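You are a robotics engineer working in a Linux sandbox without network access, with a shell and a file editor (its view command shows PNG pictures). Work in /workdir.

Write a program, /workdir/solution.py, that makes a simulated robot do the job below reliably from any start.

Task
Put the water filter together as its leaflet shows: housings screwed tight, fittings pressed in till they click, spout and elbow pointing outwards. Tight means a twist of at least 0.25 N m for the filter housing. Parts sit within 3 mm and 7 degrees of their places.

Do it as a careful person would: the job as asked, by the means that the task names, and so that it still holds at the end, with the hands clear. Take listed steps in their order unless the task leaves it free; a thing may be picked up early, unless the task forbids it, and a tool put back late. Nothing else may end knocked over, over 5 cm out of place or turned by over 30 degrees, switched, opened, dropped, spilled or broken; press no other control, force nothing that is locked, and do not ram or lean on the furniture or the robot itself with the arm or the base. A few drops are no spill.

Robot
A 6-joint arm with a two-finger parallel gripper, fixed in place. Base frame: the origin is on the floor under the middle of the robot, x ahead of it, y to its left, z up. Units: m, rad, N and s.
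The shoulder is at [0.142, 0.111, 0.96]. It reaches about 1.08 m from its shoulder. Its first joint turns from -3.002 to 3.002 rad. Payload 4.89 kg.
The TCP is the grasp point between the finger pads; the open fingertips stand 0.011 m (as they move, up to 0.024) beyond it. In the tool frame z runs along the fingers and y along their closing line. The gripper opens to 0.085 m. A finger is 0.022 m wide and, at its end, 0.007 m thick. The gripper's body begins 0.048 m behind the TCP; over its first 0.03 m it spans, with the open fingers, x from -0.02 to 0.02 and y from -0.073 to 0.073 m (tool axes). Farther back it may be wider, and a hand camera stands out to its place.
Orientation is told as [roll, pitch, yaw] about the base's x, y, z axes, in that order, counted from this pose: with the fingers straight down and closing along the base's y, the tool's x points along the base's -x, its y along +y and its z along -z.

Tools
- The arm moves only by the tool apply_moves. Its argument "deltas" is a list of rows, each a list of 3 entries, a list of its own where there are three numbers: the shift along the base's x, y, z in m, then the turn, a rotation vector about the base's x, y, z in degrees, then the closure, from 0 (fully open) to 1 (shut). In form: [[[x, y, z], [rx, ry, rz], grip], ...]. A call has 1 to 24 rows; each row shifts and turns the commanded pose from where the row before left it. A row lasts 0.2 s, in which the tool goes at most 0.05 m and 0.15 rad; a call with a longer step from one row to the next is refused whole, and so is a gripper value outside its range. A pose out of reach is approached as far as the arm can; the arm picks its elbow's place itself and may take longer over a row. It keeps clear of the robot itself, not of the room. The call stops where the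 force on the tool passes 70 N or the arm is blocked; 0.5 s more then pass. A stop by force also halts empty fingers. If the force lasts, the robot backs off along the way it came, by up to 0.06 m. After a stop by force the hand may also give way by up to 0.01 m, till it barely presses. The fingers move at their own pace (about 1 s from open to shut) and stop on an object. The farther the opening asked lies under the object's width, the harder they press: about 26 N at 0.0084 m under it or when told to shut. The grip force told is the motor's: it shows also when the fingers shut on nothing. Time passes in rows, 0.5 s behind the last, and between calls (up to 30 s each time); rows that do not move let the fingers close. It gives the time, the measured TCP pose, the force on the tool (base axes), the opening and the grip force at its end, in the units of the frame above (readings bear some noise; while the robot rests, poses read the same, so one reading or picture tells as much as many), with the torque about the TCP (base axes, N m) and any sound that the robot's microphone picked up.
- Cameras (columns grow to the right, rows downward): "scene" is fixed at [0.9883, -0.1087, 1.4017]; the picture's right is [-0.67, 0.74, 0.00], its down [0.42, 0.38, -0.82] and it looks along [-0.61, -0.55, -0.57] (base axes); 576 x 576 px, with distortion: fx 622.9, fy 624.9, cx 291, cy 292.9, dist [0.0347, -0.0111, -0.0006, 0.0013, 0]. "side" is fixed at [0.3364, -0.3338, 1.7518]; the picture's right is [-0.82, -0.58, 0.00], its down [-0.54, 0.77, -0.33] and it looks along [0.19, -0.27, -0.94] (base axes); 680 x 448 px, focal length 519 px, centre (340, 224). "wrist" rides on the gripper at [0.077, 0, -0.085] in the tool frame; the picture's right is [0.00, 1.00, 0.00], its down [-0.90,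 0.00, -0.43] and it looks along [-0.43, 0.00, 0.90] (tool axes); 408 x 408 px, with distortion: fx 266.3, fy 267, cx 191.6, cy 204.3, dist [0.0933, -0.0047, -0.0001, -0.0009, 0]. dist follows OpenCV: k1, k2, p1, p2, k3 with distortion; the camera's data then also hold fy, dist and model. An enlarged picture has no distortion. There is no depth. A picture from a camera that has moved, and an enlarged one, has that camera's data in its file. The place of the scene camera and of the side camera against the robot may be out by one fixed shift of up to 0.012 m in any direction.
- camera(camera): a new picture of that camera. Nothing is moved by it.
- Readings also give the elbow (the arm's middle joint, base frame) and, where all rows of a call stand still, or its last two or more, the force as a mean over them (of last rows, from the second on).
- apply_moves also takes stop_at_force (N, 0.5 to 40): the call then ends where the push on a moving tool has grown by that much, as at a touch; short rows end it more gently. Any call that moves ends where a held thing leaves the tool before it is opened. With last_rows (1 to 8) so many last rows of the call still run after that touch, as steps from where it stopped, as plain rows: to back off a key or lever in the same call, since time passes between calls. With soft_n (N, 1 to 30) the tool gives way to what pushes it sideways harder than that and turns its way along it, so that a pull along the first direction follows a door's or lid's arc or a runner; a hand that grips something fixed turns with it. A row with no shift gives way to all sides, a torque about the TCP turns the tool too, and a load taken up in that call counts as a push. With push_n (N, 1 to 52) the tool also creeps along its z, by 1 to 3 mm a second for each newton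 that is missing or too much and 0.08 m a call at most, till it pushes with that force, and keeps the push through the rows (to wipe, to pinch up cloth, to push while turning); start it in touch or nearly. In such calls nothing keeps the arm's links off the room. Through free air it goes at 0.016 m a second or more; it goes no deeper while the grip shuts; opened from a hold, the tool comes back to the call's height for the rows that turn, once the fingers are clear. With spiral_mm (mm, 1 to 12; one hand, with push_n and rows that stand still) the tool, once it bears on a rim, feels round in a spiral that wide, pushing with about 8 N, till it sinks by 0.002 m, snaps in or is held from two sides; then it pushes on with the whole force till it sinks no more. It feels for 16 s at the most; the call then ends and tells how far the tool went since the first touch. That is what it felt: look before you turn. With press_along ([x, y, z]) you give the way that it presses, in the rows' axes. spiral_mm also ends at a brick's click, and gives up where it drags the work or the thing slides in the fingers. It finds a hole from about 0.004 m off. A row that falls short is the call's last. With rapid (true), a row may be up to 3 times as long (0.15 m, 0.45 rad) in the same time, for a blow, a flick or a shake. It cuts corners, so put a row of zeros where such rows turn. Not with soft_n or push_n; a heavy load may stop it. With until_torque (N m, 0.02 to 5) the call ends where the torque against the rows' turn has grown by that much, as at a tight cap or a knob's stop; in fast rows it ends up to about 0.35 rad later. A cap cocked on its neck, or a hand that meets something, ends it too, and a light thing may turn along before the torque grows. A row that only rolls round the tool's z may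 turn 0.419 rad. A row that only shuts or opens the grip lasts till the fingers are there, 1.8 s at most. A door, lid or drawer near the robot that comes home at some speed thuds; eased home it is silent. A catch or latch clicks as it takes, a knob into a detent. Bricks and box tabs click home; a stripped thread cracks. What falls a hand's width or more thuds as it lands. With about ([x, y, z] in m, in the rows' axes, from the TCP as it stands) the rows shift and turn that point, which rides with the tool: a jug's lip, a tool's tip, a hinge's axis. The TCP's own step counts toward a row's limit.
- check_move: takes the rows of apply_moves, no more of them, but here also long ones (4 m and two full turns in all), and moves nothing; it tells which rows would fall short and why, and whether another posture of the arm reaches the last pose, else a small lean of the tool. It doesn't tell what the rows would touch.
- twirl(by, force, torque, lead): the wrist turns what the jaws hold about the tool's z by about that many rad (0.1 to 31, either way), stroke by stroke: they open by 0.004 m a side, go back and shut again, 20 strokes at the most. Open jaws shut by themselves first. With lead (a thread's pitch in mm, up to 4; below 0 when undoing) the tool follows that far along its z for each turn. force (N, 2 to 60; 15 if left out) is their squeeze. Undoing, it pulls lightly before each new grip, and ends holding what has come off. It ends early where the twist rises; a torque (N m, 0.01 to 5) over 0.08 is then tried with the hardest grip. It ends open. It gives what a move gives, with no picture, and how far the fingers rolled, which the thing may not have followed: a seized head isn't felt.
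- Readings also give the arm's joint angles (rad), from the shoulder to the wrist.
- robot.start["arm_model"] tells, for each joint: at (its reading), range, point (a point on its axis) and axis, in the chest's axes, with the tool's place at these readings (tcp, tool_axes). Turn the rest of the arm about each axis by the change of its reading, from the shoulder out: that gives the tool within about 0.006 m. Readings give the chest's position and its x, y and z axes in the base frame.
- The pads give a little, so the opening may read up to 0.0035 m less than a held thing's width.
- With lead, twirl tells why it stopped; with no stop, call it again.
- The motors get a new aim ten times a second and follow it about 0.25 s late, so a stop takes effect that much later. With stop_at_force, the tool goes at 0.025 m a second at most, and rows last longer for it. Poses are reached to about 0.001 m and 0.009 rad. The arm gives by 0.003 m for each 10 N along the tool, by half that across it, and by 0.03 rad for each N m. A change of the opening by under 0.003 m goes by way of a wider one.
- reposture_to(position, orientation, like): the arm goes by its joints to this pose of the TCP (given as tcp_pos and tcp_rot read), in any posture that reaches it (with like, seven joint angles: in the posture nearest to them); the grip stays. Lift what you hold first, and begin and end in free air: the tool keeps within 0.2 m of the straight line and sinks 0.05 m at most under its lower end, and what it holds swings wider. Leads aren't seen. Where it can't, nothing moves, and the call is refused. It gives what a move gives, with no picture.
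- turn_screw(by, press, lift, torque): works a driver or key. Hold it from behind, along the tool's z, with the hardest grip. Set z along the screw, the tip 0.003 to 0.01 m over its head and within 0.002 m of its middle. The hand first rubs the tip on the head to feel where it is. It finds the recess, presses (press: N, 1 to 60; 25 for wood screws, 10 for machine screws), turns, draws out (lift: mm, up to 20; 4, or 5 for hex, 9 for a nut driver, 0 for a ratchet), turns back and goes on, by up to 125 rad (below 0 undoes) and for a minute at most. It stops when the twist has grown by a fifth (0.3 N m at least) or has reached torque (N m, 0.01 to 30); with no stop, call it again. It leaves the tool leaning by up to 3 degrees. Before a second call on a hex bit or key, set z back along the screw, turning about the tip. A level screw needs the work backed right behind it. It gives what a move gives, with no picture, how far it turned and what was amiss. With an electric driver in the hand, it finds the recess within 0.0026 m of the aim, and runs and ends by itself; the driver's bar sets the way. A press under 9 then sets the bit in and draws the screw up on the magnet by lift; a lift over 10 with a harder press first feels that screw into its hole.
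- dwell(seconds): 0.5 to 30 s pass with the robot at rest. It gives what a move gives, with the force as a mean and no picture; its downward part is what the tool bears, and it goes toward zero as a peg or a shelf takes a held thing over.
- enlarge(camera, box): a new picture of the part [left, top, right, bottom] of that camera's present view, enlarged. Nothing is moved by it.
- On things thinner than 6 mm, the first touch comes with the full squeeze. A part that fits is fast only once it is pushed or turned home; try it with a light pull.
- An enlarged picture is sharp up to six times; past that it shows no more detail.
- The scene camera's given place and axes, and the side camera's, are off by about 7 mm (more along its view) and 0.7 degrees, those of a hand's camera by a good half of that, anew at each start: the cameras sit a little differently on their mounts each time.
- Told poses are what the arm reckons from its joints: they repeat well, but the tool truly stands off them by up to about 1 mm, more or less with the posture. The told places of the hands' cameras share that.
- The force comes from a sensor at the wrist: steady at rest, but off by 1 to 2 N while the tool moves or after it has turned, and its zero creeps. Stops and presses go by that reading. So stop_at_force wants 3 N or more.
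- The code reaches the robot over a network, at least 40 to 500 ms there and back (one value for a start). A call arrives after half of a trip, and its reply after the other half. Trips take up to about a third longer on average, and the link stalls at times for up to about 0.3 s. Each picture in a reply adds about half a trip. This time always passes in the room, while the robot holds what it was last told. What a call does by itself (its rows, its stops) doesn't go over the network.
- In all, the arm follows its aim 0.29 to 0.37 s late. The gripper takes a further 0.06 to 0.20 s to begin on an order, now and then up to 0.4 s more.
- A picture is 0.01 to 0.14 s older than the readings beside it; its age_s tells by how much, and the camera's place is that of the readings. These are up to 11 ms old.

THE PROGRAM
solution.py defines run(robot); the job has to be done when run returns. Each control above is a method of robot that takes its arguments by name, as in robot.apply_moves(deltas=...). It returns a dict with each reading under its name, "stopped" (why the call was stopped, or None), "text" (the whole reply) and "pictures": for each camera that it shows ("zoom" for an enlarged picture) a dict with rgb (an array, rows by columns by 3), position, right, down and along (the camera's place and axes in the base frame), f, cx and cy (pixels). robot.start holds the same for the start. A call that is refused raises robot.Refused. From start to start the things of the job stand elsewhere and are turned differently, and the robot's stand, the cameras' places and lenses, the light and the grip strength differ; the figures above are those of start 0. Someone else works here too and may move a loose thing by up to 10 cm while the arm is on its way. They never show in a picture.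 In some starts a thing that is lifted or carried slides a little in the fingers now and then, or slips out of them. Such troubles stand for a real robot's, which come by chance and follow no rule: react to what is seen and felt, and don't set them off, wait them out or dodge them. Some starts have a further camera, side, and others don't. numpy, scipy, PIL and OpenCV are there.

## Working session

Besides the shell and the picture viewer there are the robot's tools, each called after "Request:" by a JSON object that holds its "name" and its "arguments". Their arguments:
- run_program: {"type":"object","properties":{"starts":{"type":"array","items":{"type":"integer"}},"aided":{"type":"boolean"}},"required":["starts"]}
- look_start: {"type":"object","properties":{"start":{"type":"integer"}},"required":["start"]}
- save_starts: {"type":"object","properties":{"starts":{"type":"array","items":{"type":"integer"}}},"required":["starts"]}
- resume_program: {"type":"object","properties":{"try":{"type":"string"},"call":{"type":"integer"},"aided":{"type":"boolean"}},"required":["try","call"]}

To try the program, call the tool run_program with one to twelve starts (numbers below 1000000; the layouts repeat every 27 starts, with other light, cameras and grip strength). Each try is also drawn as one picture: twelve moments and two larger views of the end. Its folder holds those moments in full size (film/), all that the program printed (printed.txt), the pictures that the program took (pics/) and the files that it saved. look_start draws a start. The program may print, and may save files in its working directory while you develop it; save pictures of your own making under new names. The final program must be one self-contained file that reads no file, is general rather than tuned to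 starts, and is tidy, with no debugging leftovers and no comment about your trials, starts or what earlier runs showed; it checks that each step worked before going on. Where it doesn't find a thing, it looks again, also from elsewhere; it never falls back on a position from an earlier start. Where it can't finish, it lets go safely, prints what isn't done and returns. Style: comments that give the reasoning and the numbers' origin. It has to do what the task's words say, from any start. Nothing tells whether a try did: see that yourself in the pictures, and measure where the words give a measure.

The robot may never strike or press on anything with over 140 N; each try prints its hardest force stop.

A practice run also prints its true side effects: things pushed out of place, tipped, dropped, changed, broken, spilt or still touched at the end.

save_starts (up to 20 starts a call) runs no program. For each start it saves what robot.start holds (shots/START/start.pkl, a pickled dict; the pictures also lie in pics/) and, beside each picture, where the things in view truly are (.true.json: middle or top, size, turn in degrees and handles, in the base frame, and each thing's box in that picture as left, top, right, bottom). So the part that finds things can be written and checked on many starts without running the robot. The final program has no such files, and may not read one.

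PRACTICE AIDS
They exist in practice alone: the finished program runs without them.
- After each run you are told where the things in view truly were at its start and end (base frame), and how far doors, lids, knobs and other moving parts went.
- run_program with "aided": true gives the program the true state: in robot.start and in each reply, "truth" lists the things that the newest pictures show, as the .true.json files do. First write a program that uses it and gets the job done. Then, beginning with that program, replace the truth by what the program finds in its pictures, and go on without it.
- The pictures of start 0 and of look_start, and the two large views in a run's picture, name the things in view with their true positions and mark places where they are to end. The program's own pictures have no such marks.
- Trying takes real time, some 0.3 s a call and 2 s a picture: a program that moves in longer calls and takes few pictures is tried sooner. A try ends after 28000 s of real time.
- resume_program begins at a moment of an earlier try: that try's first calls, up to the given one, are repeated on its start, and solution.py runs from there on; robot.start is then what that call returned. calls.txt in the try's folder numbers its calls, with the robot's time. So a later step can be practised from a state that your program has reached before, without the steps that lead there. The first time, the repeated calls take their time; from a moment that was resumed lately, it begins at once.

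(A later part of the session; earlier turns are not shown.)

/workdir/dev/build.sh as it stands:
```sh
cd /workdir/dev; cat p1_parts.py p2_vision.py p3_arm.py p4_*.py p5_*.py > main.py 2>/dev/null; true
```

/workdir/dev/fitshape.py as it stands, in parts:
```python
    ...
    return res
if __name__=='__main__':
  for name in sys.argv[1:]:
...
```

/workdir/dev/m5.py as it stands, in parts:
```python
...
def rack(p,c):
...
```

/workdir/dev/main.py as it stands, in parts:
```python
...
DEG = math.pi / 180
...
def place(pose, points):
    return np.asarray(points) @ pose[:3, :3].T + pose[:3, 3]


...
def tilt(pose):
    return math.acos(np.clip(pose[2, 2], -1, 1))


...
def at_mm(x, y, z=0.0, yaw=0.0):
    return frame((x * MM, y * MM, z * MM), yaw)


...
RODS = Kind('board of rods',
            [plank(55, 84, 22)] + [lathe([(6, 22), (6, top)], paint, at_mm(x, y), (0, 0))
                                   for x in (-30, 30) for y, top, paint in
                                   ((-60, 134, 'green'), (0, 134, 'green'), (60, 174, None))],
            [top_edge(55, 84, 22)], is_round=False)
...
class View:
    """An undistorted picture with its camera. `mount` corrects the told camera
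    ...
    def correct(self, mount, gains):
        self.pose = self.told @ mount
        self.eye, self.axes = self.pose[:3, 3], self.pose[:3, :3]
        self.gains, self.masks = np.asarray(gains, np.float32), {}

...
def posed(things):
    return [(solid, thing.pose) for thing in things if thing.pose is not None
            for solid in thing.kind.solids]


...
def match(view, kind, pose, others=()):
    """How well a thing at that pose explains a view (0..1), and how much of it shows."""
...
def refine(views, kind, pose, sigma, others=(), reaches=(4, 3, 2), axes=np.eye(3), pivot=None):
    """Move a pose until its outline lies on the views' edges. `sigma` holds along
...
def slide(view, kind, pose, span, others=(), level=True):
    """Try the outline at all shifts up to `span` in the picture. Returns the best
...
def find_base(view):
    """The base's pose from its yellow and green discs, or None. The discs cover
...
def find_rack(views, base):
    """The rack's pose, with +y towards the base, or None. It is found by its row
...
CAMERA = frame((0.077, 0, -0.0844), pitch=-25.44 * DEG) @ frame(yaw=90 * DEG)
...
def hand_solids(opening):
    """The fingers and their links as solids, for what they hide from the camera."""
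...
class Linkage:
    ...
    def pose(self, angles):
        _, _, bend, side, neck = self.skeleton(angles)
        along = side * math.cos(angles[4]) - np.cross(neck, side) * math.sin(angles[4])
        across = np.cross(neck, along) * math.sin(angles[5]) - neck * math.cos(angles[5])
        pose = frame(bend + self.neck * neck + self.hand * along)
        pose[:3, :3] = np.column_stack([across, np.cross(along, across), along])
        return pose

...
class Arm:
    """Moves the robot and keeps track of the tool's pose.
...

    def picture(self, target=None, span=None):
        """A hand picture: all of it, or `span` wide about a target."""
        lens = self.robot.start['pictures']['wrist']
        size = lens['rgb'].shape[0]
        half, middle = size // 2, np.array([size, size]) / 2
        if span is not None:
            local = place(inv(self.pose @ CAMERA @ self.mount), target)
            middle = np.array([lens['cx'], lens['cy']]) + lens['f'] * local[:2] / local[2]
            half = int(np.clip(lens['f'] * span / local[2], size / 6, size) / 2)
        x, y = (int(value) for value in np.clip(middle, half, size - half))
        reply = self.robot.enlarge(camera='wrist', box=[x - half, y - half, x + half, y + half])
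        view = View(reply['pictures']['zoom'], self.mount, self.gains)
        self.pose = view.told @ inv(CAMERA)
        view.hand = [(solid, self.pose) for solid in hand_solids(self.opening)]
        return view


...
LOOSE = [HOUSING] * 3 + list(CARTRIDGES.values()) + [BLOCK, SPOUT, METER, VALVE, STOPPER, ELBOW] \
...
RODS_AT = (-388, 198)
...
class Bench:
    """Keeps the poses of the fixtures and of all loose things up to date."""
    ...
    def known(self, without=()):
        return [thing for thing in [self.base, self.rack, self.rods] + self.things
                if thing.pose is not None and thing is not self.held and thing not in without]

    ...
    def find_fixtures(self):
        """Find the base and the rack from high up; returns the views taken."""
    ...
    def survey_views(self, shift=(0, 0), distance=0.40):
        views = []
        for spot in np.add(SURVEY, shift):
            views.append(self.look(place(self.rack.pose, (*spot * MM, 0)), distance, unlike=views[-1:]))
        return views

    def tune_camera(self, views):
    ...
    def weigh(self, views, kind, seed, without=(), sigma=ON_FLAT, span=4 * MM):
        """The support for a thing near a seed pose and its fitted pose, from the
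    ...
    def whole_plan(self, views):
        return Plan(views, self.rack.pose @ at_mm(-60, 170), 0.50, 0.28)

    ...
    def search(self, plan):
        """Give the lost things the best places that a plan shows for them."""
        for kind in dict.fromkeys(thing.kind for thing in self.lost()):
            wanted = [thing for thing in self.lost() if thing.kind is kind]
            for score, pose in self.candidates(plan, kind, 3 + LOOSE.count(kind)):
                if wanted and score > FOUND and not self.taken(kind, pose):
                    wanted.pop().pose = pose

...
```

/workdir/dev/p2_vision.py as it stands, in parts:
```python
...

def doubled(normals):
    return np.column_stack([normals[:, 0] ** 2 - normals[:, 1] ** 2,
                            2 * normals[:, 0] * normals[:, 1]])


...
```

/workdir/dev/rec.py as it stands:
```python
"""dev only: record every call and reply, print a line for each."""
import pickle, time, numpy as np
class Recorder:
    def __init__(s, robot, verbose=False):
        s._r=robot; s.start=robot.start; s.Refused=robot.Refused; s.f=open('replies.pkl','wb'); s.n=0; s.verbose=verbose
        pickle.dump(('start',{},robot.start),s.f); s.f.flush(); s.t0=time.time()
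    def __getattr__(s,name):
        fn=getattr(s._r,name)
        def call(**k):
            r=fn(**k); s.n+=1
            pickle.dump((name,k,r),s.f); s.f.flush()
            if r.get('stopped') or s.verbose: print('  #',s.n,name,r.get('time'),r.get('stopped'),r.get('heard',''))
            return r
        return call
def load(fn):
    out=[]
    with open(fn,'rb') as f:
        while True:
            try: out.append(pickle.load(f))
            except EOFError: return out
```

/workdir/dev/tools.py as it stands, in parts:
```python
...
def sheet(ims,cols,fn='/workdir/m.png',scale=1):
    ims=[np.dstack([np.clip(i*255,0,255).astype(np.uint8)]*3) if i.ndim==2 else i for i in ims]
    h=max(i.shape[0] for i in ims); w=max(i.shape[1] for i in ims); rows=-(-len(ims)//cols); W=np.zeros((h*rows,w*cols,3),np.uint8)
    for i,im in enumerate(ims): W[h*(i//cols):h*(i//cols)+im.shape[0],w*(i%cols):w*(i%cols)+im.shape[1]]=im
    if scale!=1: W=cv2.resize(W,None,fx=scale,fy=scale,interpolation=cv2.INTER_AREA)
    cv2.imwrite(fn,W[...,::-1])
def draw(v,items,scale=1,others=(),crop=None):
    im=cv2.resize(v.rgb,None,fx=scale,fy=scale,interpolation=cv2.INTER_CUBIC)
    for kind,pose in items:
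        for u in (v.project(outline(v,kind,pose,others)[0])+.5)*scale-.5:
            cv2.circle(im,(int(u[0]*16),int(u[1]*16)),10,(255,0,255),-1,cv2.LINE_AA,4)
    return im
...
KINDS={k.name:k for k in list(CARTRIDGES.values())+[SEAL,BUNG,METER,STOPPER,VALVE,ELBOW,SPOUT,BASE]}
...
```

View /workdir/m.png

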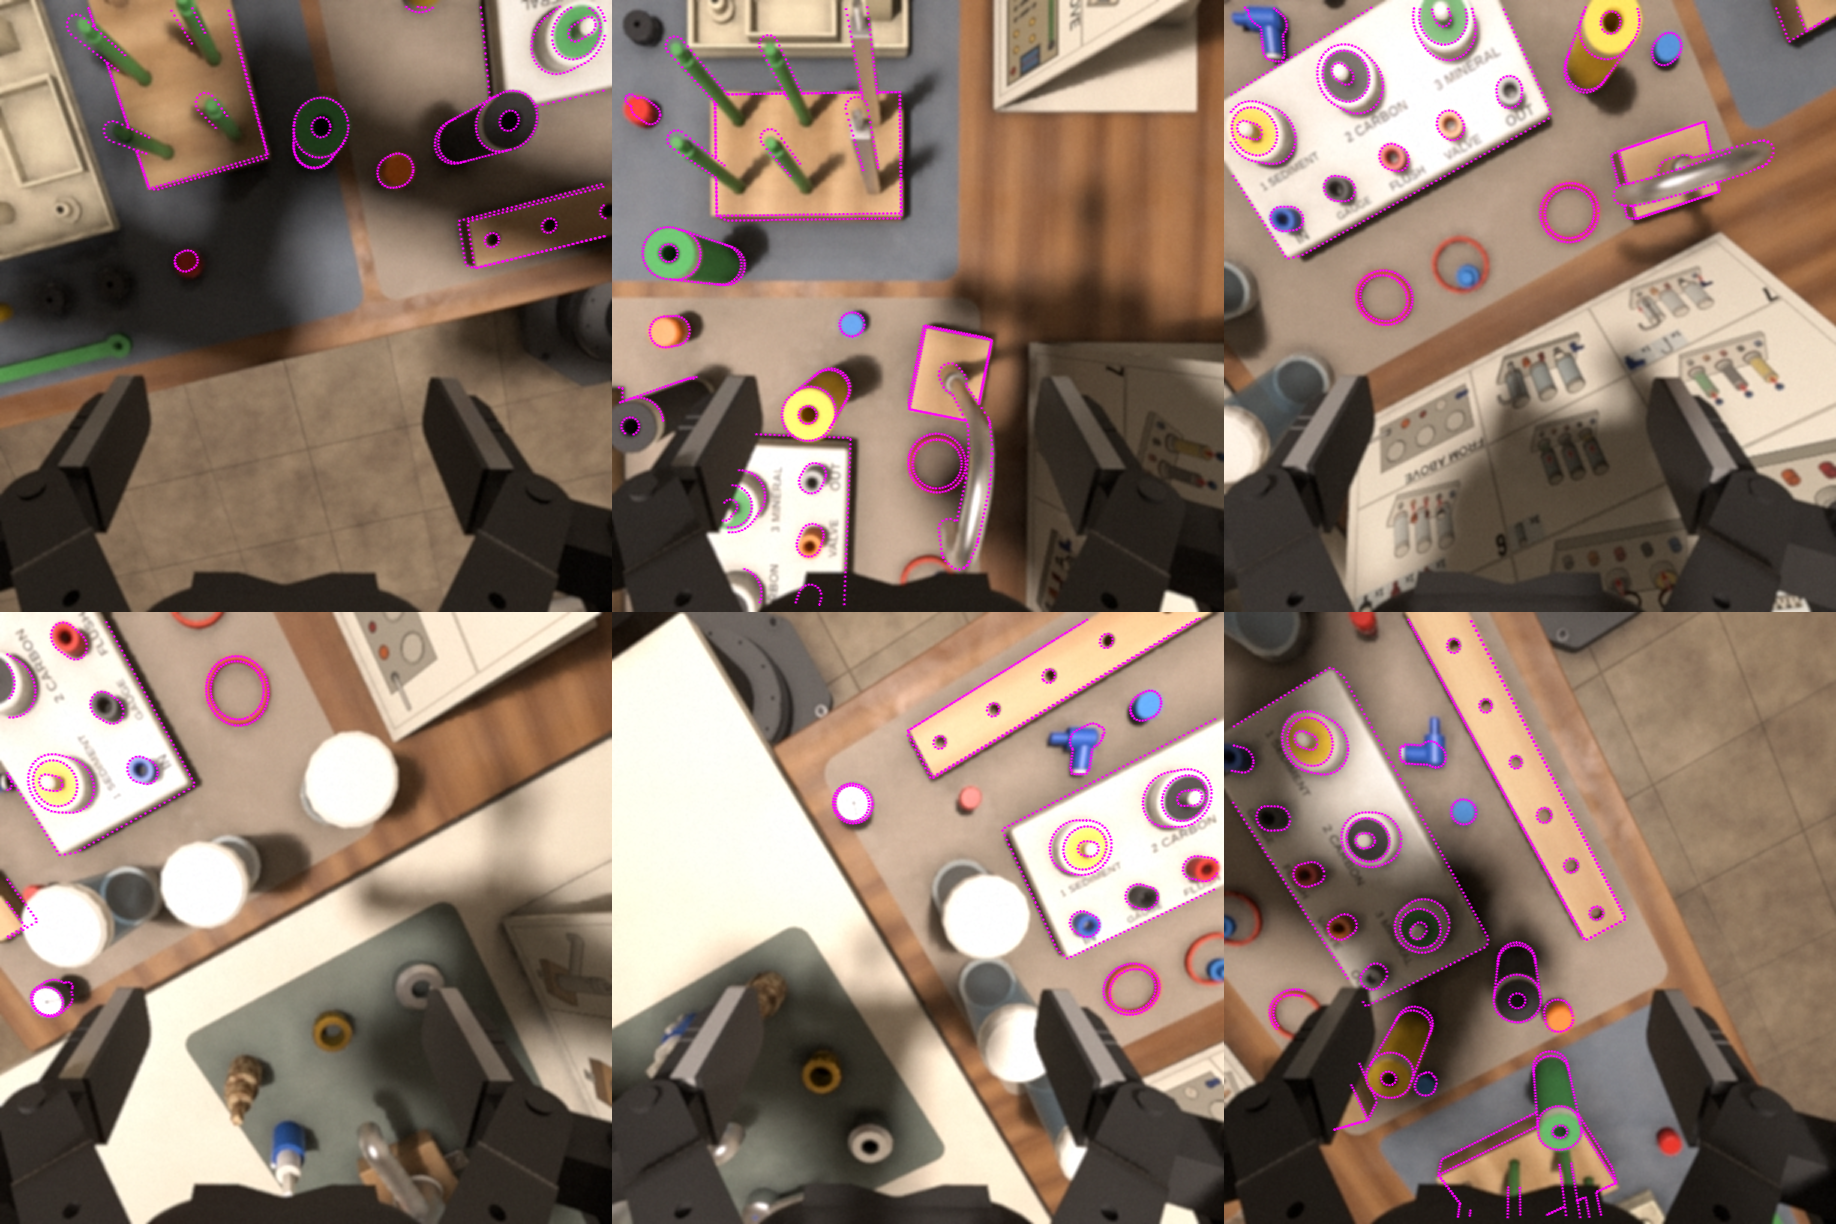

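```bash
cd /workdir/dev; python - <<'EOF'
s=open('p3_arm.py').read()
a=s.index("    def picture(self, target=None, span=None):")
s=s[:a]+'''    def enlarged(self, x, y, half):
        box = [int(x - half), int(y - half), int(x + half), int(y + half)]
        return self.robot.enlarge(camera='wrist', box=box)['pictures']['zoom']

    def picture(self, target=None, span=None):
        """A hand picture `span` wide about a target. With no span it is the whole
        view, pieced together from four enlarged quarters for their finer detail."""
        lens = self.robot.start['pictures']['wrist']
        size = lens['rgb'].shape[0]
        if span is None:
            quarter = size // 4
            tiles = [[self.enlarged(x, y, quarter) for x in (quarter, 3 * quarter)]
                     for y in (quarter, 3 * quarter)]
            picture = dict(tiles[0][0], rgb=np.vstack([np.hstack([tile['rgb'] for tile in row]) for row in tiles]))
        else:
            local = place(inv(self.pose @ CAMERA @ self.mount), target)
            middle = np.array([lens['cx'], lens['cy']]) + lens['f'] * local[:2] / local[2]
            half = int(np.clip(lens['f'] * span / local[2], size / 6, size) / 2)
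            picture = self.enlarged(*np.clip(middle, half, size - half).astype(int), half)
        view = View(picture, self.mount, self.gains)
        self.pose = view.told @ inv(CAMERA)
        view.hand = [(solid, self.pose) for solid in hand_solids(self.opening)]
        return view
'''
open('p3_arm.py','w').write(s)
EOF
sh build.sh
cat > /workdir/solution.py <<'EOF'
import sys,time; sys.path.insert(0,'/workdir/dev')
from main import *
from rec import Recorder
import os,pickle
def run(robot):
    r=Recorder(robot); arm=Arm(r); b=Bench(arm); t0=time.time()
    v=b.find_fixtures(); v+=b.survey_views()
    for x in v: x.hand=[]; x.masks={}
    pickle.dump(v,open('views.pkl','wb')); print(time.time()-t0, arm.reply['time'])
EOF
```

```text
(no output)
```

Request:
{"name": "run_program", "arguments": {"starts": [2,3,5,14], "aided": true}}

```text
start 2: the program ran to its end; ended at 36 s after 41 calls; force stops 0; side effects: none; picture: runs/012_start2/film.png
truly, at the start (base frame, m): filter base middle [0.445, -0.65, 0.771], turned 180.0 degrees; housing seal middle [0.505, -0.831, 0.743], turned 113.0 degrees; sediment cartridge middle [0.63, -0.716, 0.789], turned 53.0 degrees; cartridge bung middle [0.721, -0.69, 0.749], turned 65.0 degrees; housing seal middle [0.402, -0.795, 0.743], turned 16.0 degrees; carbon cartridge middle [0.685, -0.549, 0.789], turned -131.0 degrees; cartridge bung middle [0.405, -0.436, 0.749], turned 126.0 degrees; housing seal middle [0.251, -0.833, 0.743], turned 87.0 degrees; mineral cartridge middle [0.698, -0.468, 0.789], turned -160.0 degrees; cartridge bung middle [0.491, -0.553, 0.749], turned 27.0 degrees; filter housing middle [0.2, -0.485, 0.809], turned -174.0 degrees; filter housing middle [0.219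, -0.586, 0.809], turned -69.0 degrees; filter housing middle [0.171, -0.69, 0.809], turned -3.0 degrees; inlet elbow middle [0.243, -0.732, 0.749], turned -24.0 degrees; pressure meter middle [0.302, -0.766, 0.76], turned 37.0 degrees; flush stopper middle [0.604, -0.462, 0.763], turned 151.0 degrees
truly, at the end (base frame, m): filter base middle [0.445, -0.65, 0.771], turned 180.0 degrees; housing seal middle [0.505, -0.831, 0.743], turned 113.0 degrees; sediment cartridge middle [0.63, -0.716, 0.789], turned 53.0 degrees; cartridge bung middle [0.721, -0.69, 0.749], turned 65.0 degrees; housing seal middle [0.402, -0.795, 0.743], turned 16.0 degrees; carbon cartridge middle [0.685, -0.549, 0.789], turned -131.0 degrees; cartridge bung middle [0.405, -0.436, 0.749], turned 126.0 degrees; housing seal middle [0.251, -0.833, 0.743], turned 87.0 degrees; mineral cartridge middle [0.698, -0.468, 0.789], turned -160.0 degrees; cartridge bung middle [0.491, -0.553, 0.749], turned 27.0 degrees; filter housing middle [0.2, -0.485, 0.809], turned -174.0 degrees; filter housing middle [0.219, -0.586, 0.809], turned -69.0 degrees; filter housing middle [0.171, -0.69, 0.809], turned -3.0 degrees; inlet elbow middle [0.243, -0.732, 0.749], turned -24.0 degrees; pressure meter middle [0.302, -0.766, 0.76], turned 37.0 degrees; flush stopper middle [0.604, -0.462, 0.763], turned 151.0 degrees
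32.29510164260864 35.2

start 3: the program ran to its end; ended at 52 s after 42 calls; force stops 0; side effects: none; picture: runs/012_start3/film.png
truly, at the start (base frame, m): filter base middle [0.441, -0.571, 0.771], turned 1.0 degrees; housing seal middle [0.508, -0.767, 0.743], turned 73.0 degrees; sediment cartridge middle [0.713, -0.677, 0.789], turned -43.0 degrees; cartridge bung middle [0.54, -0.704, 0.749], turned -6.0 degrees; housing seal middle [0.423, -0.745, 0.743], turned 178.0 degrees; carbon cartridge middle [0.665, -0.575, 0.789], turned -129.0 degrees; cartridge bung middle [0.492, -0.7, 0.749], turned -58.0 degrees; housing seal middle [0.637, -0.67, 0.743], turned 86.0 degrees; mineral cartridge middle [0.669, -0.476, 0.789], turned 130.0 degrees; cartridge bung middle [0.427, -0.73, 0.749], turned -12.0 degrees; filter housing middle [0.24, -0.515, 0.809], turned -180.0 degrees; filter housing middle [0.237, -0.611, 0.809], turned 7.0 degrees; filter housing middle [0.261, -0.769, 0.809], turned 150.0 degrees; inlet elbow middle [0.586, -0.392, 0.749], turned 37.0 degrees; pressure meter middle [0.7, -0.398, 0.76], turned 54.0 degrees; flush stopper middle [0.178, -0.627, 0.756], turned 95.0 degrees
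truly, at the end (base frame, m): filter base middle [0.441, -0.571, 0.771], turned 1.0 degrees; housing seal middle [0.508, -0.767, 0.743], turned 73.0 degrees; sediment cartridge middle [0.713, -0.677, 0.789], turned -43.0 degrees; cartridge bung middle [0.54, -0.704, 0.749], turned -6.0 degrees; housing seal middle [0.423, -0.745, 0.743], turned 178.0 degrees; carbon cartridge middle [0.665, -0.575, 0.789], turned -129.0 degrees; cartridge bung middle [0.492, -0.7, 0.749], turned -58.0 degrees; housing seal middle [0.637, -0.67, 0.743], turned 86.0 degrees; mineral cartridge middle [0.669, -0.476, 0.789], turned 130.0 degrees; cartridge bung middle [0.427, -0.73, 0.749], turned -12.0 degrees; filter housing middle [0.24, -0.515, 0.809], turned -180.0 degrees; filter housing middle [0.237, -0.611, 0.809], turned 7.0 degrees; filter housing middle [0.261, -0.769, 0.809], turned 150.0 degrees; inlet elbow middle [0.586, -0.392, 0.749], turned 37.0 degrees; pressure meter middle [0.7, -0.398, 0.76], turned 54.0 degrees; flush stopper middle [0.178, -0.627, 0.756], turned 95.0 degrees
39.656771659851074 50.4

start 5: the program ran to its end; ended at 59 s after 42 calls; force stops 0; side effects: none; picture: runs/012_start5/film.png
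truly, at the start (base frame, m): filter base middle [0.559, 0.439, 0.771], turned 88.0 degrees; housing seal middle [0.714, 0.549, 0.743], turned 115.0 degrees; sediment cartridge middle [0.612, 0.621, 0.789], turned 122.0 degrees; cartridge bung middle [0.634, 0.682, 0.749], turned 73.0 degrees; housing seal middle [0.706, 0.434, 0.743], turned -106.0 degrees; carbon cartridge middle [0.482, 0.612, 0.789], turned -177.0 degrees; cartridge bung middle [0.719, 0.434, 0.749], turned -98.0 degrees; housing seal middle [0.697, 0.35, 0.743], turned -165.0 degrees; mineral cartridge middle [0.511, 0.738, 0.789], turned -102.0 degrees; cartridge bung middle [0.452, 0.458, 0.749], turned 8.0 degrees; filter housing middle [0.515, 0.245, 0.809], turned -112.0 degrees; filter housing middle [0.612, 0.223, 0.809], turned 156.0 degrees; filter housing middle [0.728, 0.233, 0.809], turned -173.0 degrees; inlet elbow middle [0.451, 0.389, 0.749], turned 148.0 degrees; pressure meter middle [0.398, 0.199, 0.76], turned 118.0 degrees; flush stopper middle [0.444, 0.289, 0.756], turned -118.0 degrees
truly, at the end (base frame, m): filter base middle [0.559, 0.439, 0.771], turned 88.0 degrees; housing seal middle [0.714, 0.549, 0.743], turned 115.0 degrees; sediment cartridge middle [0.612, 0.621, 0.789], turned 122.0 degrees; cartridge bung middle [0.634, 0.682, 0.749], turned 73.0 degrees; housing seal middle [0.706, 0.434, 0.743], turned -106.0 degrees; carbon cartridge middle [0.482, 0.612, 0.789], turned -177.0 degrees; cartridge bung middle [0.719, 0.434, 0.749], turned -98.0 degrees; housing seal middle [0.697, 0.35, 0.743], turned -165.0 degrees; mineral cartridge middle [0.511, 0.738, 0.789], turned -102.0 degrees; cartridge bung middle [0.452, 0.458, 0.749], turned 8.0 degrees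; filter housing middle [0.515, 0.245, 0.809], turned -112.0 degrees; filter housing middle [0.612, 0.223, 0.809], turned 156.0 degrees; filter housing middle [0.728, 0.233, 0.809], turned -173.0 degrees; inlet elbow middle [0.451, 0.389, 0.749], turned 148.0 degrees; pressure meter middle [0.398, 0.199, 0.76], turned 118.0 degrees; flush stopper middle [0.444, 0.289, 0.756], turned -118.0 degrees
42.564486265182495 56.4

start 14: the program ran to its end; ended at 55 s after 43 calls; force stops 0; side effects: none; picture: runs/012_start14/film.png
truly, at the start (base frame, m): filter base middle [0.407, -0.709, 0.771], turned -74.0 degrees; housing seal middle [0.564, -0.823, 0.743], turned -16.0 degrees; sediment cartridge middle [0.557, -0.565, 0.789], turned 3.0 degrees; cartridge bung middle [0.61, -0.456, 0.749], turned 81.0 degrees; housing seal middle [0.718, -0.728, 0.743], turned -5.0 degrees; carbon cartridge middle [0.579, -0.625, 0.789], turned 163.0 degrees; cartridge bung middle [0.579, -0.7, 0.749], turned 63.0 degrees; housing seal middle [0.248, -0.886, 0.743], turned -48.0 degrees; mineral cartridge middle [0.646, -0.679, 0.789], turned -47.0 degrees; cartridge bung middle [0.711, -0.573, 0.749], turned 115.0 degrees; filter housing middle [0.244, -0.563, 0.809], turned -176.0 degrees; filter housing middle [0.25, -0.656, 0.809], turned 95.0 degrees; filter housing middle [0.242, -0.755, 0.809], turned 1.0 degrees; inlet elbow middle [0.348, -0.441, 0.749], turned 74.0 degrees; pressure meter middle [0.204, -0.488, 0.76], turned 135.0 degrees; flush stopper middle [0.432, -0.432, 0.756], turned 2.0 degrees
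truly, at the end (base frame, m): filter base middle [0.407, -0.709, 0.771], turned -74.0 degrees; housing seal middle [0.564, -0.823, 0.743], turned -16.0 degrees; sediment cartridge middle [0.557, -0.565, 0.789], turned 3.0 degrees; cartridge bung middle [0.61, -0.456, 0.749], turned 81.0 degrees; housing seal middle [0.718, -0.728, 0.743], turned -5.0 degrees; carbon cartridge middle [0.579, -0.625, 0.789], turned 163.0 degrees; cartridge bung middle [0.579, -0.7, 0.749], turned 63.0 degrees; housing seal middle [0.248, -0.886, 0.743], turned -48.0 degrees; mineral cartridge middle [0.646, -0.679, 0.789], turned -47.0 degrees; cartridge bung middle [0.711, -0.573, 0.749], turned 115.0 degrees; filter housing middle [0.244, -0.563, 0.809], turned -176.0 degrees; filter housing middle [0.25, -0.656, 0.809], turned 95.0 degrees; filter housing middle [0.242, -0.755, 0.809], turned 1.0 degrees; inlet elbow middle [0.348, -0.441, 0.749], turned 74.0 degrees; pressure meter middle [0.204, -0.488, 0.76], turned 135.0 degrees; flush stopper middle [0.432, -0.432, 0.756], turned 2.0 degrees
40.8086359500885 53.5
```

```bash
cd /workdir/dev; cat > t_search.py <<'EOF'
import sys; sys.path.insert(0,'/workdir/dev')
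from tools import *
import glob
class A: pass
def survey(n):
    run=sorted(f for f in glob.glob(f'/workdir/runs/*_start{n}/views.pkl'))[-1]
    W=pickle.load(open(run,'rb')); T=load(run.replace('views','replies'))[0][2]['truth']
    for v in W:
        v.correct(np.eye(4),(1,1,1)); v.hand=[(s,v.told@inv(CAMERA)) for s in hand_solids(.085)]
    b=Bench(A()); b.base.pose=find_base(W[0]); b.rack.pose=find_rack(W[:2],b.base.pose)
    b.tune_camera(W)
    return b,W,T
if __name__=='__main__':
  for n in map(int,sys.argv[1:]):
    t0=time.time(); b,W,T=survey(n)
    usual=b.rack.pose@at_mm(*RODS_AT); sc,b.rods.pose=b.weigh(W,RODS,usual,span=.05)
    log={}
    orig=b.candidates
    def cand(plan,kind,count,without=()):
        log[kind]=orig(plan,kind,count,without); return log[kind]
    b.candidates=cand
    b.search(b.whole_plan(W)); out=[]
    for k in dict.fromkeys(LOOSE):
        th=[t for t in b.things if t.kind is k]; s=''
        for t in th:
            if t.pose is None: s+='LOST,'; continue
            s+='%.0f'%(100*[x for x,p in log[k] if p is t.pose][0])
            tr=[x for x in T if KINDS[x['name']] is k]
            if tr:
                x=min(tr,key=lambda x:norm(t.centre-x['centre'])); d=norm(t.centre-x['centre'])
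                if d>.004: s+='!d%.0f'%(d*1e3)
                if abs(tilt(t.pose)/DEG-x['tilt'])>15: s+='!t%.0f/%.0f'%(tilt(t.pose)/DEG,x['tilt'])
            s+=','
        bad=max([x for x,p in log[k] if all(t.pose is None or norm((place(p,k.centre)-t.centre)[:2])>.025 for t in th)],default=0)
        out.append(k.name.split()[0 if 'cartr' in k.name else -1][:4]+' '+s[:-1]+'|%.0f'%(100*bad))
    print(n,round(time.time()-t0),'s rods %.0f'%(100*sc),np.round(place(inv(usual),b.rods.pose[:3,3])[:2]*1e3),' '.join(out),flush=True)
    pickle.dump([t.pose for t in [b.base,b.rack,b.rods]+b.things],open(f'/workdir/dev/scene{n}.pkl','wb'))
EOF
cat > t_show.py <<'EOF'
from t_search import *
n=int(sys.argv[1]); b,W,T=survey(n)
print(np.round(b.arm.mount[:3,3]*1e3,1), Rotation.from_matrix(b.arm.mount[:3,:3]).as_rotvec()/DEG, b.arm.gains,[round(v.grain,3) for v in W])
P=pickle.load(open(f'scene{n}.pkl','rb'))
for t,p in zip([b.base,b.rack,b.rods]+b.things,P): t.pose=p
items=[(t.kind,t.pose) for t in b.known()]
sel=[int(a) for a in sys.argv[2:]]
sheet([draw(W[i],items,1,posed(b.known())) for i in sel],2)
EOF
export OMP_NUM_THREADS=1; (python t_search.py 2 3 > /tmp/a.txt & python t_search.py 5 14 > /tmp/b.txt; wait); cat /tmp/a.txt /tmp/b.txt; python t_show.py 5 -4 -2
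```

```text
2 18 s rods 33 [-3.  7.] hous 57,62,63|24 sedi 65|17 carb 65|37 mine 66|9 bloc 77|31 spou LOST|39 mete 67|84 valv LOST|42 stop 48|36 elbo 72|27 bung 54,62,64|0 seal 69,72,74|0
3 20 s rods 31 [-3. 20.] hous LOST,47,51|38 sedi 54|15 carb 53|31 mine 55|9 bloc 56|29 spou 49|23 mete 50|39 valv 74|28 stop 66|34 elbo 53|17 bung 45,52,63|0 seal 59,62,67|0
5 18 s rods 33 [-4.  5.] hous LOST,LOST,LOST|41 sedi 62|15 carb 55|32 mine 53|12 bloc 56|0 spou LOST|32 mete 49|38 valv 54|19 stop 50|32 elbo 55|21 bung 47,48,75|0 seal 55,65,68|0
14 19 s rods 35 [-3.  6.] hous LOST,46,54|39 sedi 48|11 carb 56|27 mine 55|11 bloc 66|28 spou 48|35 mete 57!d215!t180/0|48 valv 56|0 stop 71|34 elbo 53|12 bung 54,64,72|0 seal 59,64,76|0
[-3.   1.6 -6.3] [ 0.41380793  0.44167833 -0.4631192 ] [0.92982456 1.         1.08085809] [0.025, 0.025, 0.026, 0.025, 0.025, 0.025, 0.025, 0.025]
```

View /workdir/m.png

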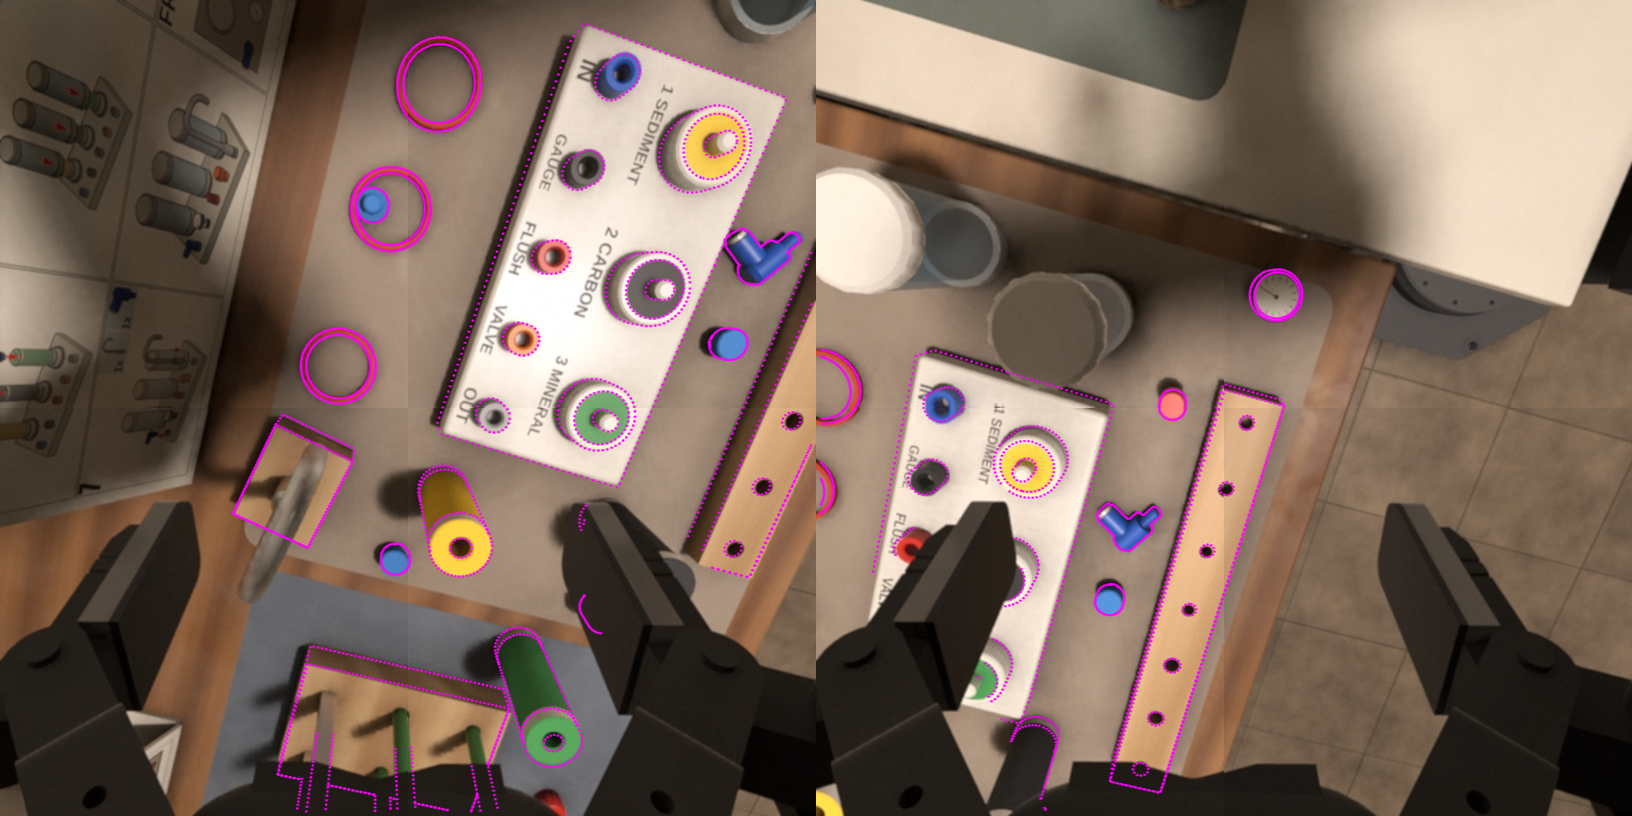

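```bash
cd /workdir/dev; cat > t_cal.py <<'EOF'
from t_search import *
for n in map(int,sys.argv[1:]):
    b,W,T=survey(n)
    tb=[x for x in T if x['name']=='filter base'][0]
    print(n,'mount',np.round(b.arm.mount[:3,3]*1e3,1), np.round(Rotation.from_matrix(b.arm.mount[:3,:3]).as_rotvec()/DEG,2),'base err',np.round((b.base.pose[:2,3]-tb['centre'][:2])*1e3,1))
    for v in W:
        p=refine([v],BASE,slide(v,BASE,b.base.pose,.015)[1],FREE,(),(6,4,3,2)); d=inv(b.base.pose)@p
        print('   %.2f %.2f'%match(v,BASE,b.base.pose),' free %.2f'%match(v,BASE,p)[0],np.round(d[:3,3]*1e3,1),np.round(Rotation.from_matrix(d[:3,:3]).as_rotvec()/DEG,1),np.round(v.axes[:,0],2),np.round(v.eye-b.base.pose[:3,3],2))
EOF
OMP_NUM_THREADS=1 python t_cal.py 5 3
```

```text
5 mount [-3.   1.6 -6.3] [ 0.41  0.44 -0.46] base err [-0.  2.]
   0.63 1.00  free 0.68 [ 0.5  0.2 -2.5] [-0.1 -1.2 -0.2] [0.25 0.97 0.01] [-0.02 -0.    0.49]
   0.67 1.00  free 0.68 [ 0.1 -0.   0.6] [-0.  -0.3 -0.1] [-0.96 -0.27  0.  ] [ 0.01 -0.02  0.49]
   0.39 0.20  free 0.67 [ 3.5 -4.   1.6] [-2.2 -1.7  1.4] [-0.25 -0.97  0.01] [-0.1   0.33  0.41]
   0.50 0.24  free 0.61 [ 0.3  1.  -6.3] [ 0.3 -1.9 -0.4] [1.   0.01 0.01] [0.11 0.26 0.4 ]
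   0.47 1.00  free 0.52 [-0.5 -0.3  0.1] [-0.8  0.3  0. ] [-0.96 -0.27  0.01] [0.14 0.04 0.41]
   0.57 0.30  free 0.81 [-2.6  0.3  5.5] [1.5 0.  0.1] [0.25 0.97 0.  ] [ 0.1  -0.22  0.41]
   0.35 0.59  free 0.58 [ 3.3 -1.  -6.9] [ 0.4  0.5 -0.4] [-0.96 -0.27  0.  ] [-0.11 -0.24  0.41]
   0.58 0.92  free 0.58 [-0.   0.5 -0. ] [0.5 0.  0.1] [ 0.51 -0.86  0.01] [-0.12  0.07  0.41]
3 mount [-5.3  1.3  4.8] [-0.47 -0.22  0.07] base err [ 0.3 -0.6]
   0.66 1.00  free 0.70 [-0.7 -0.5 -1.3] [-0.5  1.2 -0.2] [-0.97  0.26  0.  ] [ 0.   -0.02  0.48]
   0.58 1.00  free 0.62 [ 0.2  0.2 -2.7] [ 0.1 -0.7  0.1] [ 0.71  0.71 -0.01] [-0.02  0.    0.48]
   0.58 0.16  free 0.74 [ 1.7 -0.1 -4.3] [-0.2 -2.3  0.2] [-0.97  0.26 -0.  ] [0.34 0.08 0.4 ]
   0.35 0.19  free 0.74 [1.5 2.9 2.6] [ 3.3 -0.6 -0.1] [-0. -1. -0.] [ 0.26 -0.13  0.39]
   0.50 0.95  free 0.53 [-0.1 -0.5  0.1] [-1.   0.1  0.2] [-0.5   0.87  0.  ] [ 0.05 -0.17  0.4 ]
   0.63 0.29  free 0.71 [-2.1  0.7  0.9] [1.3 1.3 0.5] [ 1.   -0.   -0.01] [-0.23 -0.12  0.4 ]
   0.48 0.74  free 0.61 [ 1.  -1.5 -2.3] [-0.8  0.5 -0.2] [-0.25  0.97  0.  ] [-0.23  0.08  0.4 ]
   0.52 0.91  free 0.56 [-0.4 -0.7 -2.1] [-0.4 -0.   0.2] [-0.97 -0.26 -0.01] [0.06 0.1  0.4 ]
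```

```bash
cd /workdir/dev; python - <<'EOF'
from tools import *
L=load('/workdir/runs/012_start5/replies.pkl')
w=L[0][2]['pictures']['wrist']; print({k:v for k,v in w.items() if k!='rgb'})
k=0
for name,a,r in L:
    if name=='enlarge' and k<8:
        z=r['pictures']['zoom']; k+=1; print(a['box'],{k:np.round(v,4).tolist() for k,v in z.items() if k!='rgb' and not isinstance(v,str)})
EOF
```

```text
{'position': array([0.4468, 0.03  , 1.1615]), 'right': array([-6.e-04,  1.e+00,  0.e+00]), 'down': array([9.020e-01, 6.000e-04, 4.317e-01]), 'along': array([ 4.317e-01,  3.000e-04, -9.020e-01]), 'f': 266.3, 'cx': 191.6, 'cy': 204.3, 'fy': 267.0, 'dist': array([ 0.0933, -0.0047, -0.0001, -0.0009,  0.    ]), 'model': 'radial', 'age_s': 0.124}
[0, 0, 204, 204] {'position': [0.5421, 0.4425, 1.219], 'right': [0.2607, 0.9654, 0.0014], 'down': [0.9382, -0.2538, 0.2353], 'along': [0.2275, -0.06, -0.972], 'f': 555.0, 'cx': 382.0, 'cy': 406.6, 'age_s': 0.132}
[204, 0, 408, 204] {'position': [0.5421, 0.4424, 1.219], 'right': [0.2607, 0.9654, 0.0013], 'down': [0.9382, -0.2537, 0.2354], 'along': [0.2276, -0.0601, -0.9719], 'f': 559.8, 'cx': -24.8, 'cy': 408.4, 'age_s': 0.12}
[0, 204, 204, 408] {'position': [0.5421, 0.4424, 1.219], 'right': [0.2607, 0.9654, 0.0013], 'down': [0.9382, -0.2537, 0.2354], 'along': [0.2275, -0.0601, -0.972], 'f': 555.0, 'cx': 382.0, 'cy': 2.3, 'age_s': 0.108}
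[204, 204, 408, 408] {'position': [0.5421, 0.4424, 1.219], 'right': [0.2607, 0.9654, 0.0013], 'down': [0.9382, -0.2537, 0.2354], 'along': [0.2275, -0.0602, -0.972], 'f': 559.6, 'cx': -24.7, 'cy': 0.6, 'age_s': 0.129}
[0, 0, 204, 204] {'position': [0.5666, 0.4237, 1.2202], 'right': [-0.9653, -0.2611, -0.0014], 'down': [-0.2544, 0.9396, 0.2289], 'along': [-0.0585, 0.2213, -0.9734], 'f': 555.0, 'cx': 382.0, 'cy': 406.6, 'age_s': 0.13}
[204, 0, 408, 204] {'position': [0.5665, 0.4237, 1.2202], 'right': [-0.9654, -0.2609, -0.0013], 'down': [-0.2542, 0.9396, 0.2289], 'along': [-0.0585, 0.2214, -0.9734], 'f': 559.8, 'cx': -24.8, 'cy': 408.4, 'age_s': 0.107}
[0, 204, 204, 408] {'position': [0.5666, 0.4237, 1.2201], 'right': [-0.9654, -0.2609, -0.0013], 'down': [-0.2542, 0.9396, 0.2289], 'along': [-0.0585, 0.2213, -0.9734], 'f': 555.0, 'cx': 382.0, 'cy': 2.3, 'age_s': 0.115}
[204, 204, 408, 408] {'position': [0.5666, 0.4237, 1.2201], 'right': [-0.9654, -0.2609, -0.0013], 'down': [-0.2542, 0.9396, 0.2289], 'along': [-0.0585, 0.2213, -0.9734], 'f': 559.6, 'cx': -24.7, 'cy': 0.6, 'age_s': 0.116}
```

```bash
cd /workdir/dev; python - <<'EOF'
s=open('p3_arm.py').read()
a=s.index("        if span is None:\n            quarter")
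b=s.index("        else:\n            local")
s=s[:a]+'''        if span is None:
            half = size // 4 + 3
            picture = mosaic([self.enlarged(x, y, half) for x in (half, size - half) for y in (half, size - half)])
'''+s[b:]
open('p3_arm.py','w').write(s)
s=open('p2_vision.py').read()
s=s.replace('''def doubled(normals):''','''def mosaic(tiles):
    """One picture from enlarged tiles that were taken at one pose, the top left first."""
    first, last = tiles[0], tiles[-1]
    middle = np.array([first['cx'], first['cy']])
    size = middle + (last['rgb'].shape[0] - np.array([last['cx'], last['cy']])) * first['f'] / last['f']
    rgb = np.zeros((int(size[1]), int(size[0]), 3), np.uint8)
    for tile in tiles:
        zoom = first['f'] / tile['f']
        warp = np.column_stack([zoom * np.eye(2), middle - zoom * np.array([tile['cx'], tile['cy']])])
        cv2.warpAffine(tile['rgb'], warp, rgb.shape[1::-1], rgb, borderMode=cv2.BORDER_TRANSPARENT)
    return dict(first, rgb=rgb)


def doubled(normals):''',1)
open('p2_vision.py','w').write(s)
s=open('t_search.py').read()
s=s.replace('''    W=pickle.load(open(run,'rb')); T=load(run.replace('views','replies'))[0][2]['truth']
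''','''    L=load(run.replace('views','replies')); T=L[0][2]['truth']
    Z=[r['pictures']['zoom'] for name,a,r in L if name=='enlarge']; W=[View(mosaic(Z[i:i+4])) for i in range(0,len(Z),4)]
''')
open('t_search.py','w').write(s)
EOF
sh build.sh; python - <<'EOF'
import sys; sys.path.insert(0,'/workdir/dev')
from tools import *
import glob
for n in range(17):
    s=pickle.load(open(f'/workdir/shots/{n}/start.pkl','rb')); w=s['pictures']['wrist']
    class R: start=s
    a=Arm(R()); d=inv(CAMERA)@inv(a.pose)@View(w).told
    print(n,np.round(d[:3,3]*1e3,1),np.round(Rotation.from_matrix(d[:3,:3]).as_rotvec()/DEG,2),w['f'],w['cx'],w['rgb'].shape,end=' | ')
EOF
export OMP_NUM_THREADS=1; python t_cal.py 5; (python t_search.py 2 3 > /tmp/a.txt & python t_search.py 5 14 > /tmp/b.txt; wait); cat /tmp/a.txt /tmp/b.txt
```

```text
0 [-0.3 -0.3 -0.1] [ 0.04  0.01 -0.01] 266.3 191.6 (408, 408, 3) | 1 [-0.4 -0.1 -0.2] [-0.04 -0.    0.04] 266.3 191.6 (408, 408, 3) | 2 [ 0.7  0.1 -0.3] [-0.04  0.02  0.07] 266.3 191.6 (408, 408, 3) | 3 [-0.7  0.7  0.7] [ 0.02  0.   -0.06] 266.3 191.6 (408, 408, 3) | 4 [-0.5  0.1 -0.4] [-0.05 -0.04  0.11] 266.3 191.6 (408, 408, 3) | 5 [1.2 0.5 0.6] [-0.02 -0.03  0.07] 266.3 191.6 (408, 408, 3) | 6 [0.2 0.3 0.1] [-0.06 -0.   -0.03] 266.3 191.6 (408, 408, 3) | 7 [-0.3  0.7  0.4] [-0.08  0.01 -0.07] 266.3 191.6 (408, 408, 3) | 8 [-0.3 -0.3 -0.4] [-0.09  0.02  0.02] 266.3 191.6 (408, 408, 3) | 9 [-0.3 -0.   0. ] [ 0.04 -0.05 -0.  ] 266.3 191.6 (408, 408, 3) | 10 [0.4 0.5 0.1] [-0.15 -0.04 -0.03] 266.3 191.6 (408, 408, 3) | 11 [0.4 0.7 0.3] [ 0.02 -0.02  0.08] 266.3 191.6 (408, 408, 3) | 12 [-0.4 -0.1  0.3] [-0.05 -0.09 -0.  ] 266.3 191.6 (408, 408, 3) | 13 [ 0.9 -0.1 -0.2] [-0.03 -0.07 -0.03] 266.3 191.6 (408, 408, 3) | 14 [ 0.2  0.9 -0. ] [ 0.01 -0.04 -0.1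 ] 266.3 191.6 (408, 408, 3) | 15 [-0.4 -0.2 -0.5] [-0.11 -0.02 -0.02] 266.3 191.6 (408, 408, 3) | 16 [ 0.2  0.  -0.3] [ 0.01 -0.02  0.1 ] 266.3 191.6 (408, 408, 3) | 5 mount [ -2.1   2.4 -10.4] [ 0.33  0.41 -0.52] base err [0.1 2. ]
   0.70 1.00  free 0.72 [ 0.   0.3 -1.7] [ 0.4 -0.4  0. ] [0.25 0.97 0.01] [-0.02 -0.    0.49]
   0.70 1.00  free 0.72 [-0.3 -0.1 -1.1] [-0.7  0.3  0. ] [-0.96 -0.27  0.  ] [ 0.01 -0.02  0.49]
   0.29 0.21  free 0.66 [ 3.8 -4.2  2. ] [-2.  -2.   1.5] [-0.25 -0.97  0.01] [-0.1   0.33  0.41]
   0.54 0.23  free 0.65 [-4.4 -0.2 -3.2] [-0.4  1.1  0.4] [1.   0.01 0.01] [0.12 0.26 0.4 ]
   0.40 1.00  free 0.50 [-0.9  0.2 -0.3] [-0.8  0.3  0. ] [-0.96 -0.27  0.01] [0.14 0.04 0.41]
   0.41 0.30  free 0.80 [1.4 1.1 0.8] [ 0.6 -1.4 -0.2] [0.25 0.97 0.  ] [ 0.1  -0.22  0.41]
   0.47 0.56  free 0.67 [ 5.2 -2.2 -7.7] [-0.4 -0.7  0.1] [-0.96 -0.27  0.  ] [-0.11 -0.24  0.41]
   0.57 0.92  free 0.58 [0.  0.5 0.6] [0.6 0.  0.1] [ 0.51 -0.86  0.01] [-0.12  0.06  0.41]
2 18 s rods 37 [-3.  7.] hous 53,62,63|19 sedi 71|15 carb 68|37 mine 75|8 bloc 77|30 spou LOST|40 mete 67|52 valv 48|27 stop 65|37 elbo 69|26 bung 68,69,78|0 seal 78,81,83|0
3 18 s rods 36 [ 0. 24.] hous LOST,42,43|35 sedi 70|16 carb 67|32 mine 69|12 bloc 75|26 spou 59|26 mete 65|38 valv 72|25 stop 77|33 elbo 68|18 bung 71,73,79|0 seal 74,75,76|0
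5 18 s rods 33 [-3.  5.] hous LOST,LOST,LOST|41 sedi 66|16 carb 63|31 mine 62|12 bloc 62|0 spou 49|29 mete 54|42 valv 62|20 stop 59|30 elbo 57|24 bung 49,63,74|0 seal 68,70,71|0
14 18 s rods 39 [-2.  7.] hous 46,50,55|23 sedi LOST|10 carb 68|32 mine 71|11 bloc 78|28 spou 47|37 mete 74|85 valv 59|0 stop 74|33 elbo 57|12 bung 64,80,88|0 seal 71,77,78|0
```

```bash
cd /workdir/dev; cat > /tmp/x.py <<'EOF'
import sys; sys.path.insert(0,'/workdir/dev')
from t_search import *
b,W,T=survey(5)
v=W[4]
p=refine([v],BASE,slide(v,BASE,b.base.pose,.015)[1],FREE,(),(6,4,3,2))
a=draw(v,[(BASE,p)],2)[20:1000,850:1600]
v=W[6]
c=draw(v,[(BASE,b.base.pose)],2)[650:1630,100:850]
sheet([a,c],2)
EOF
OMP_NUM_THREADS=1 python /tmp/x.py
```

```text
(no output)
```

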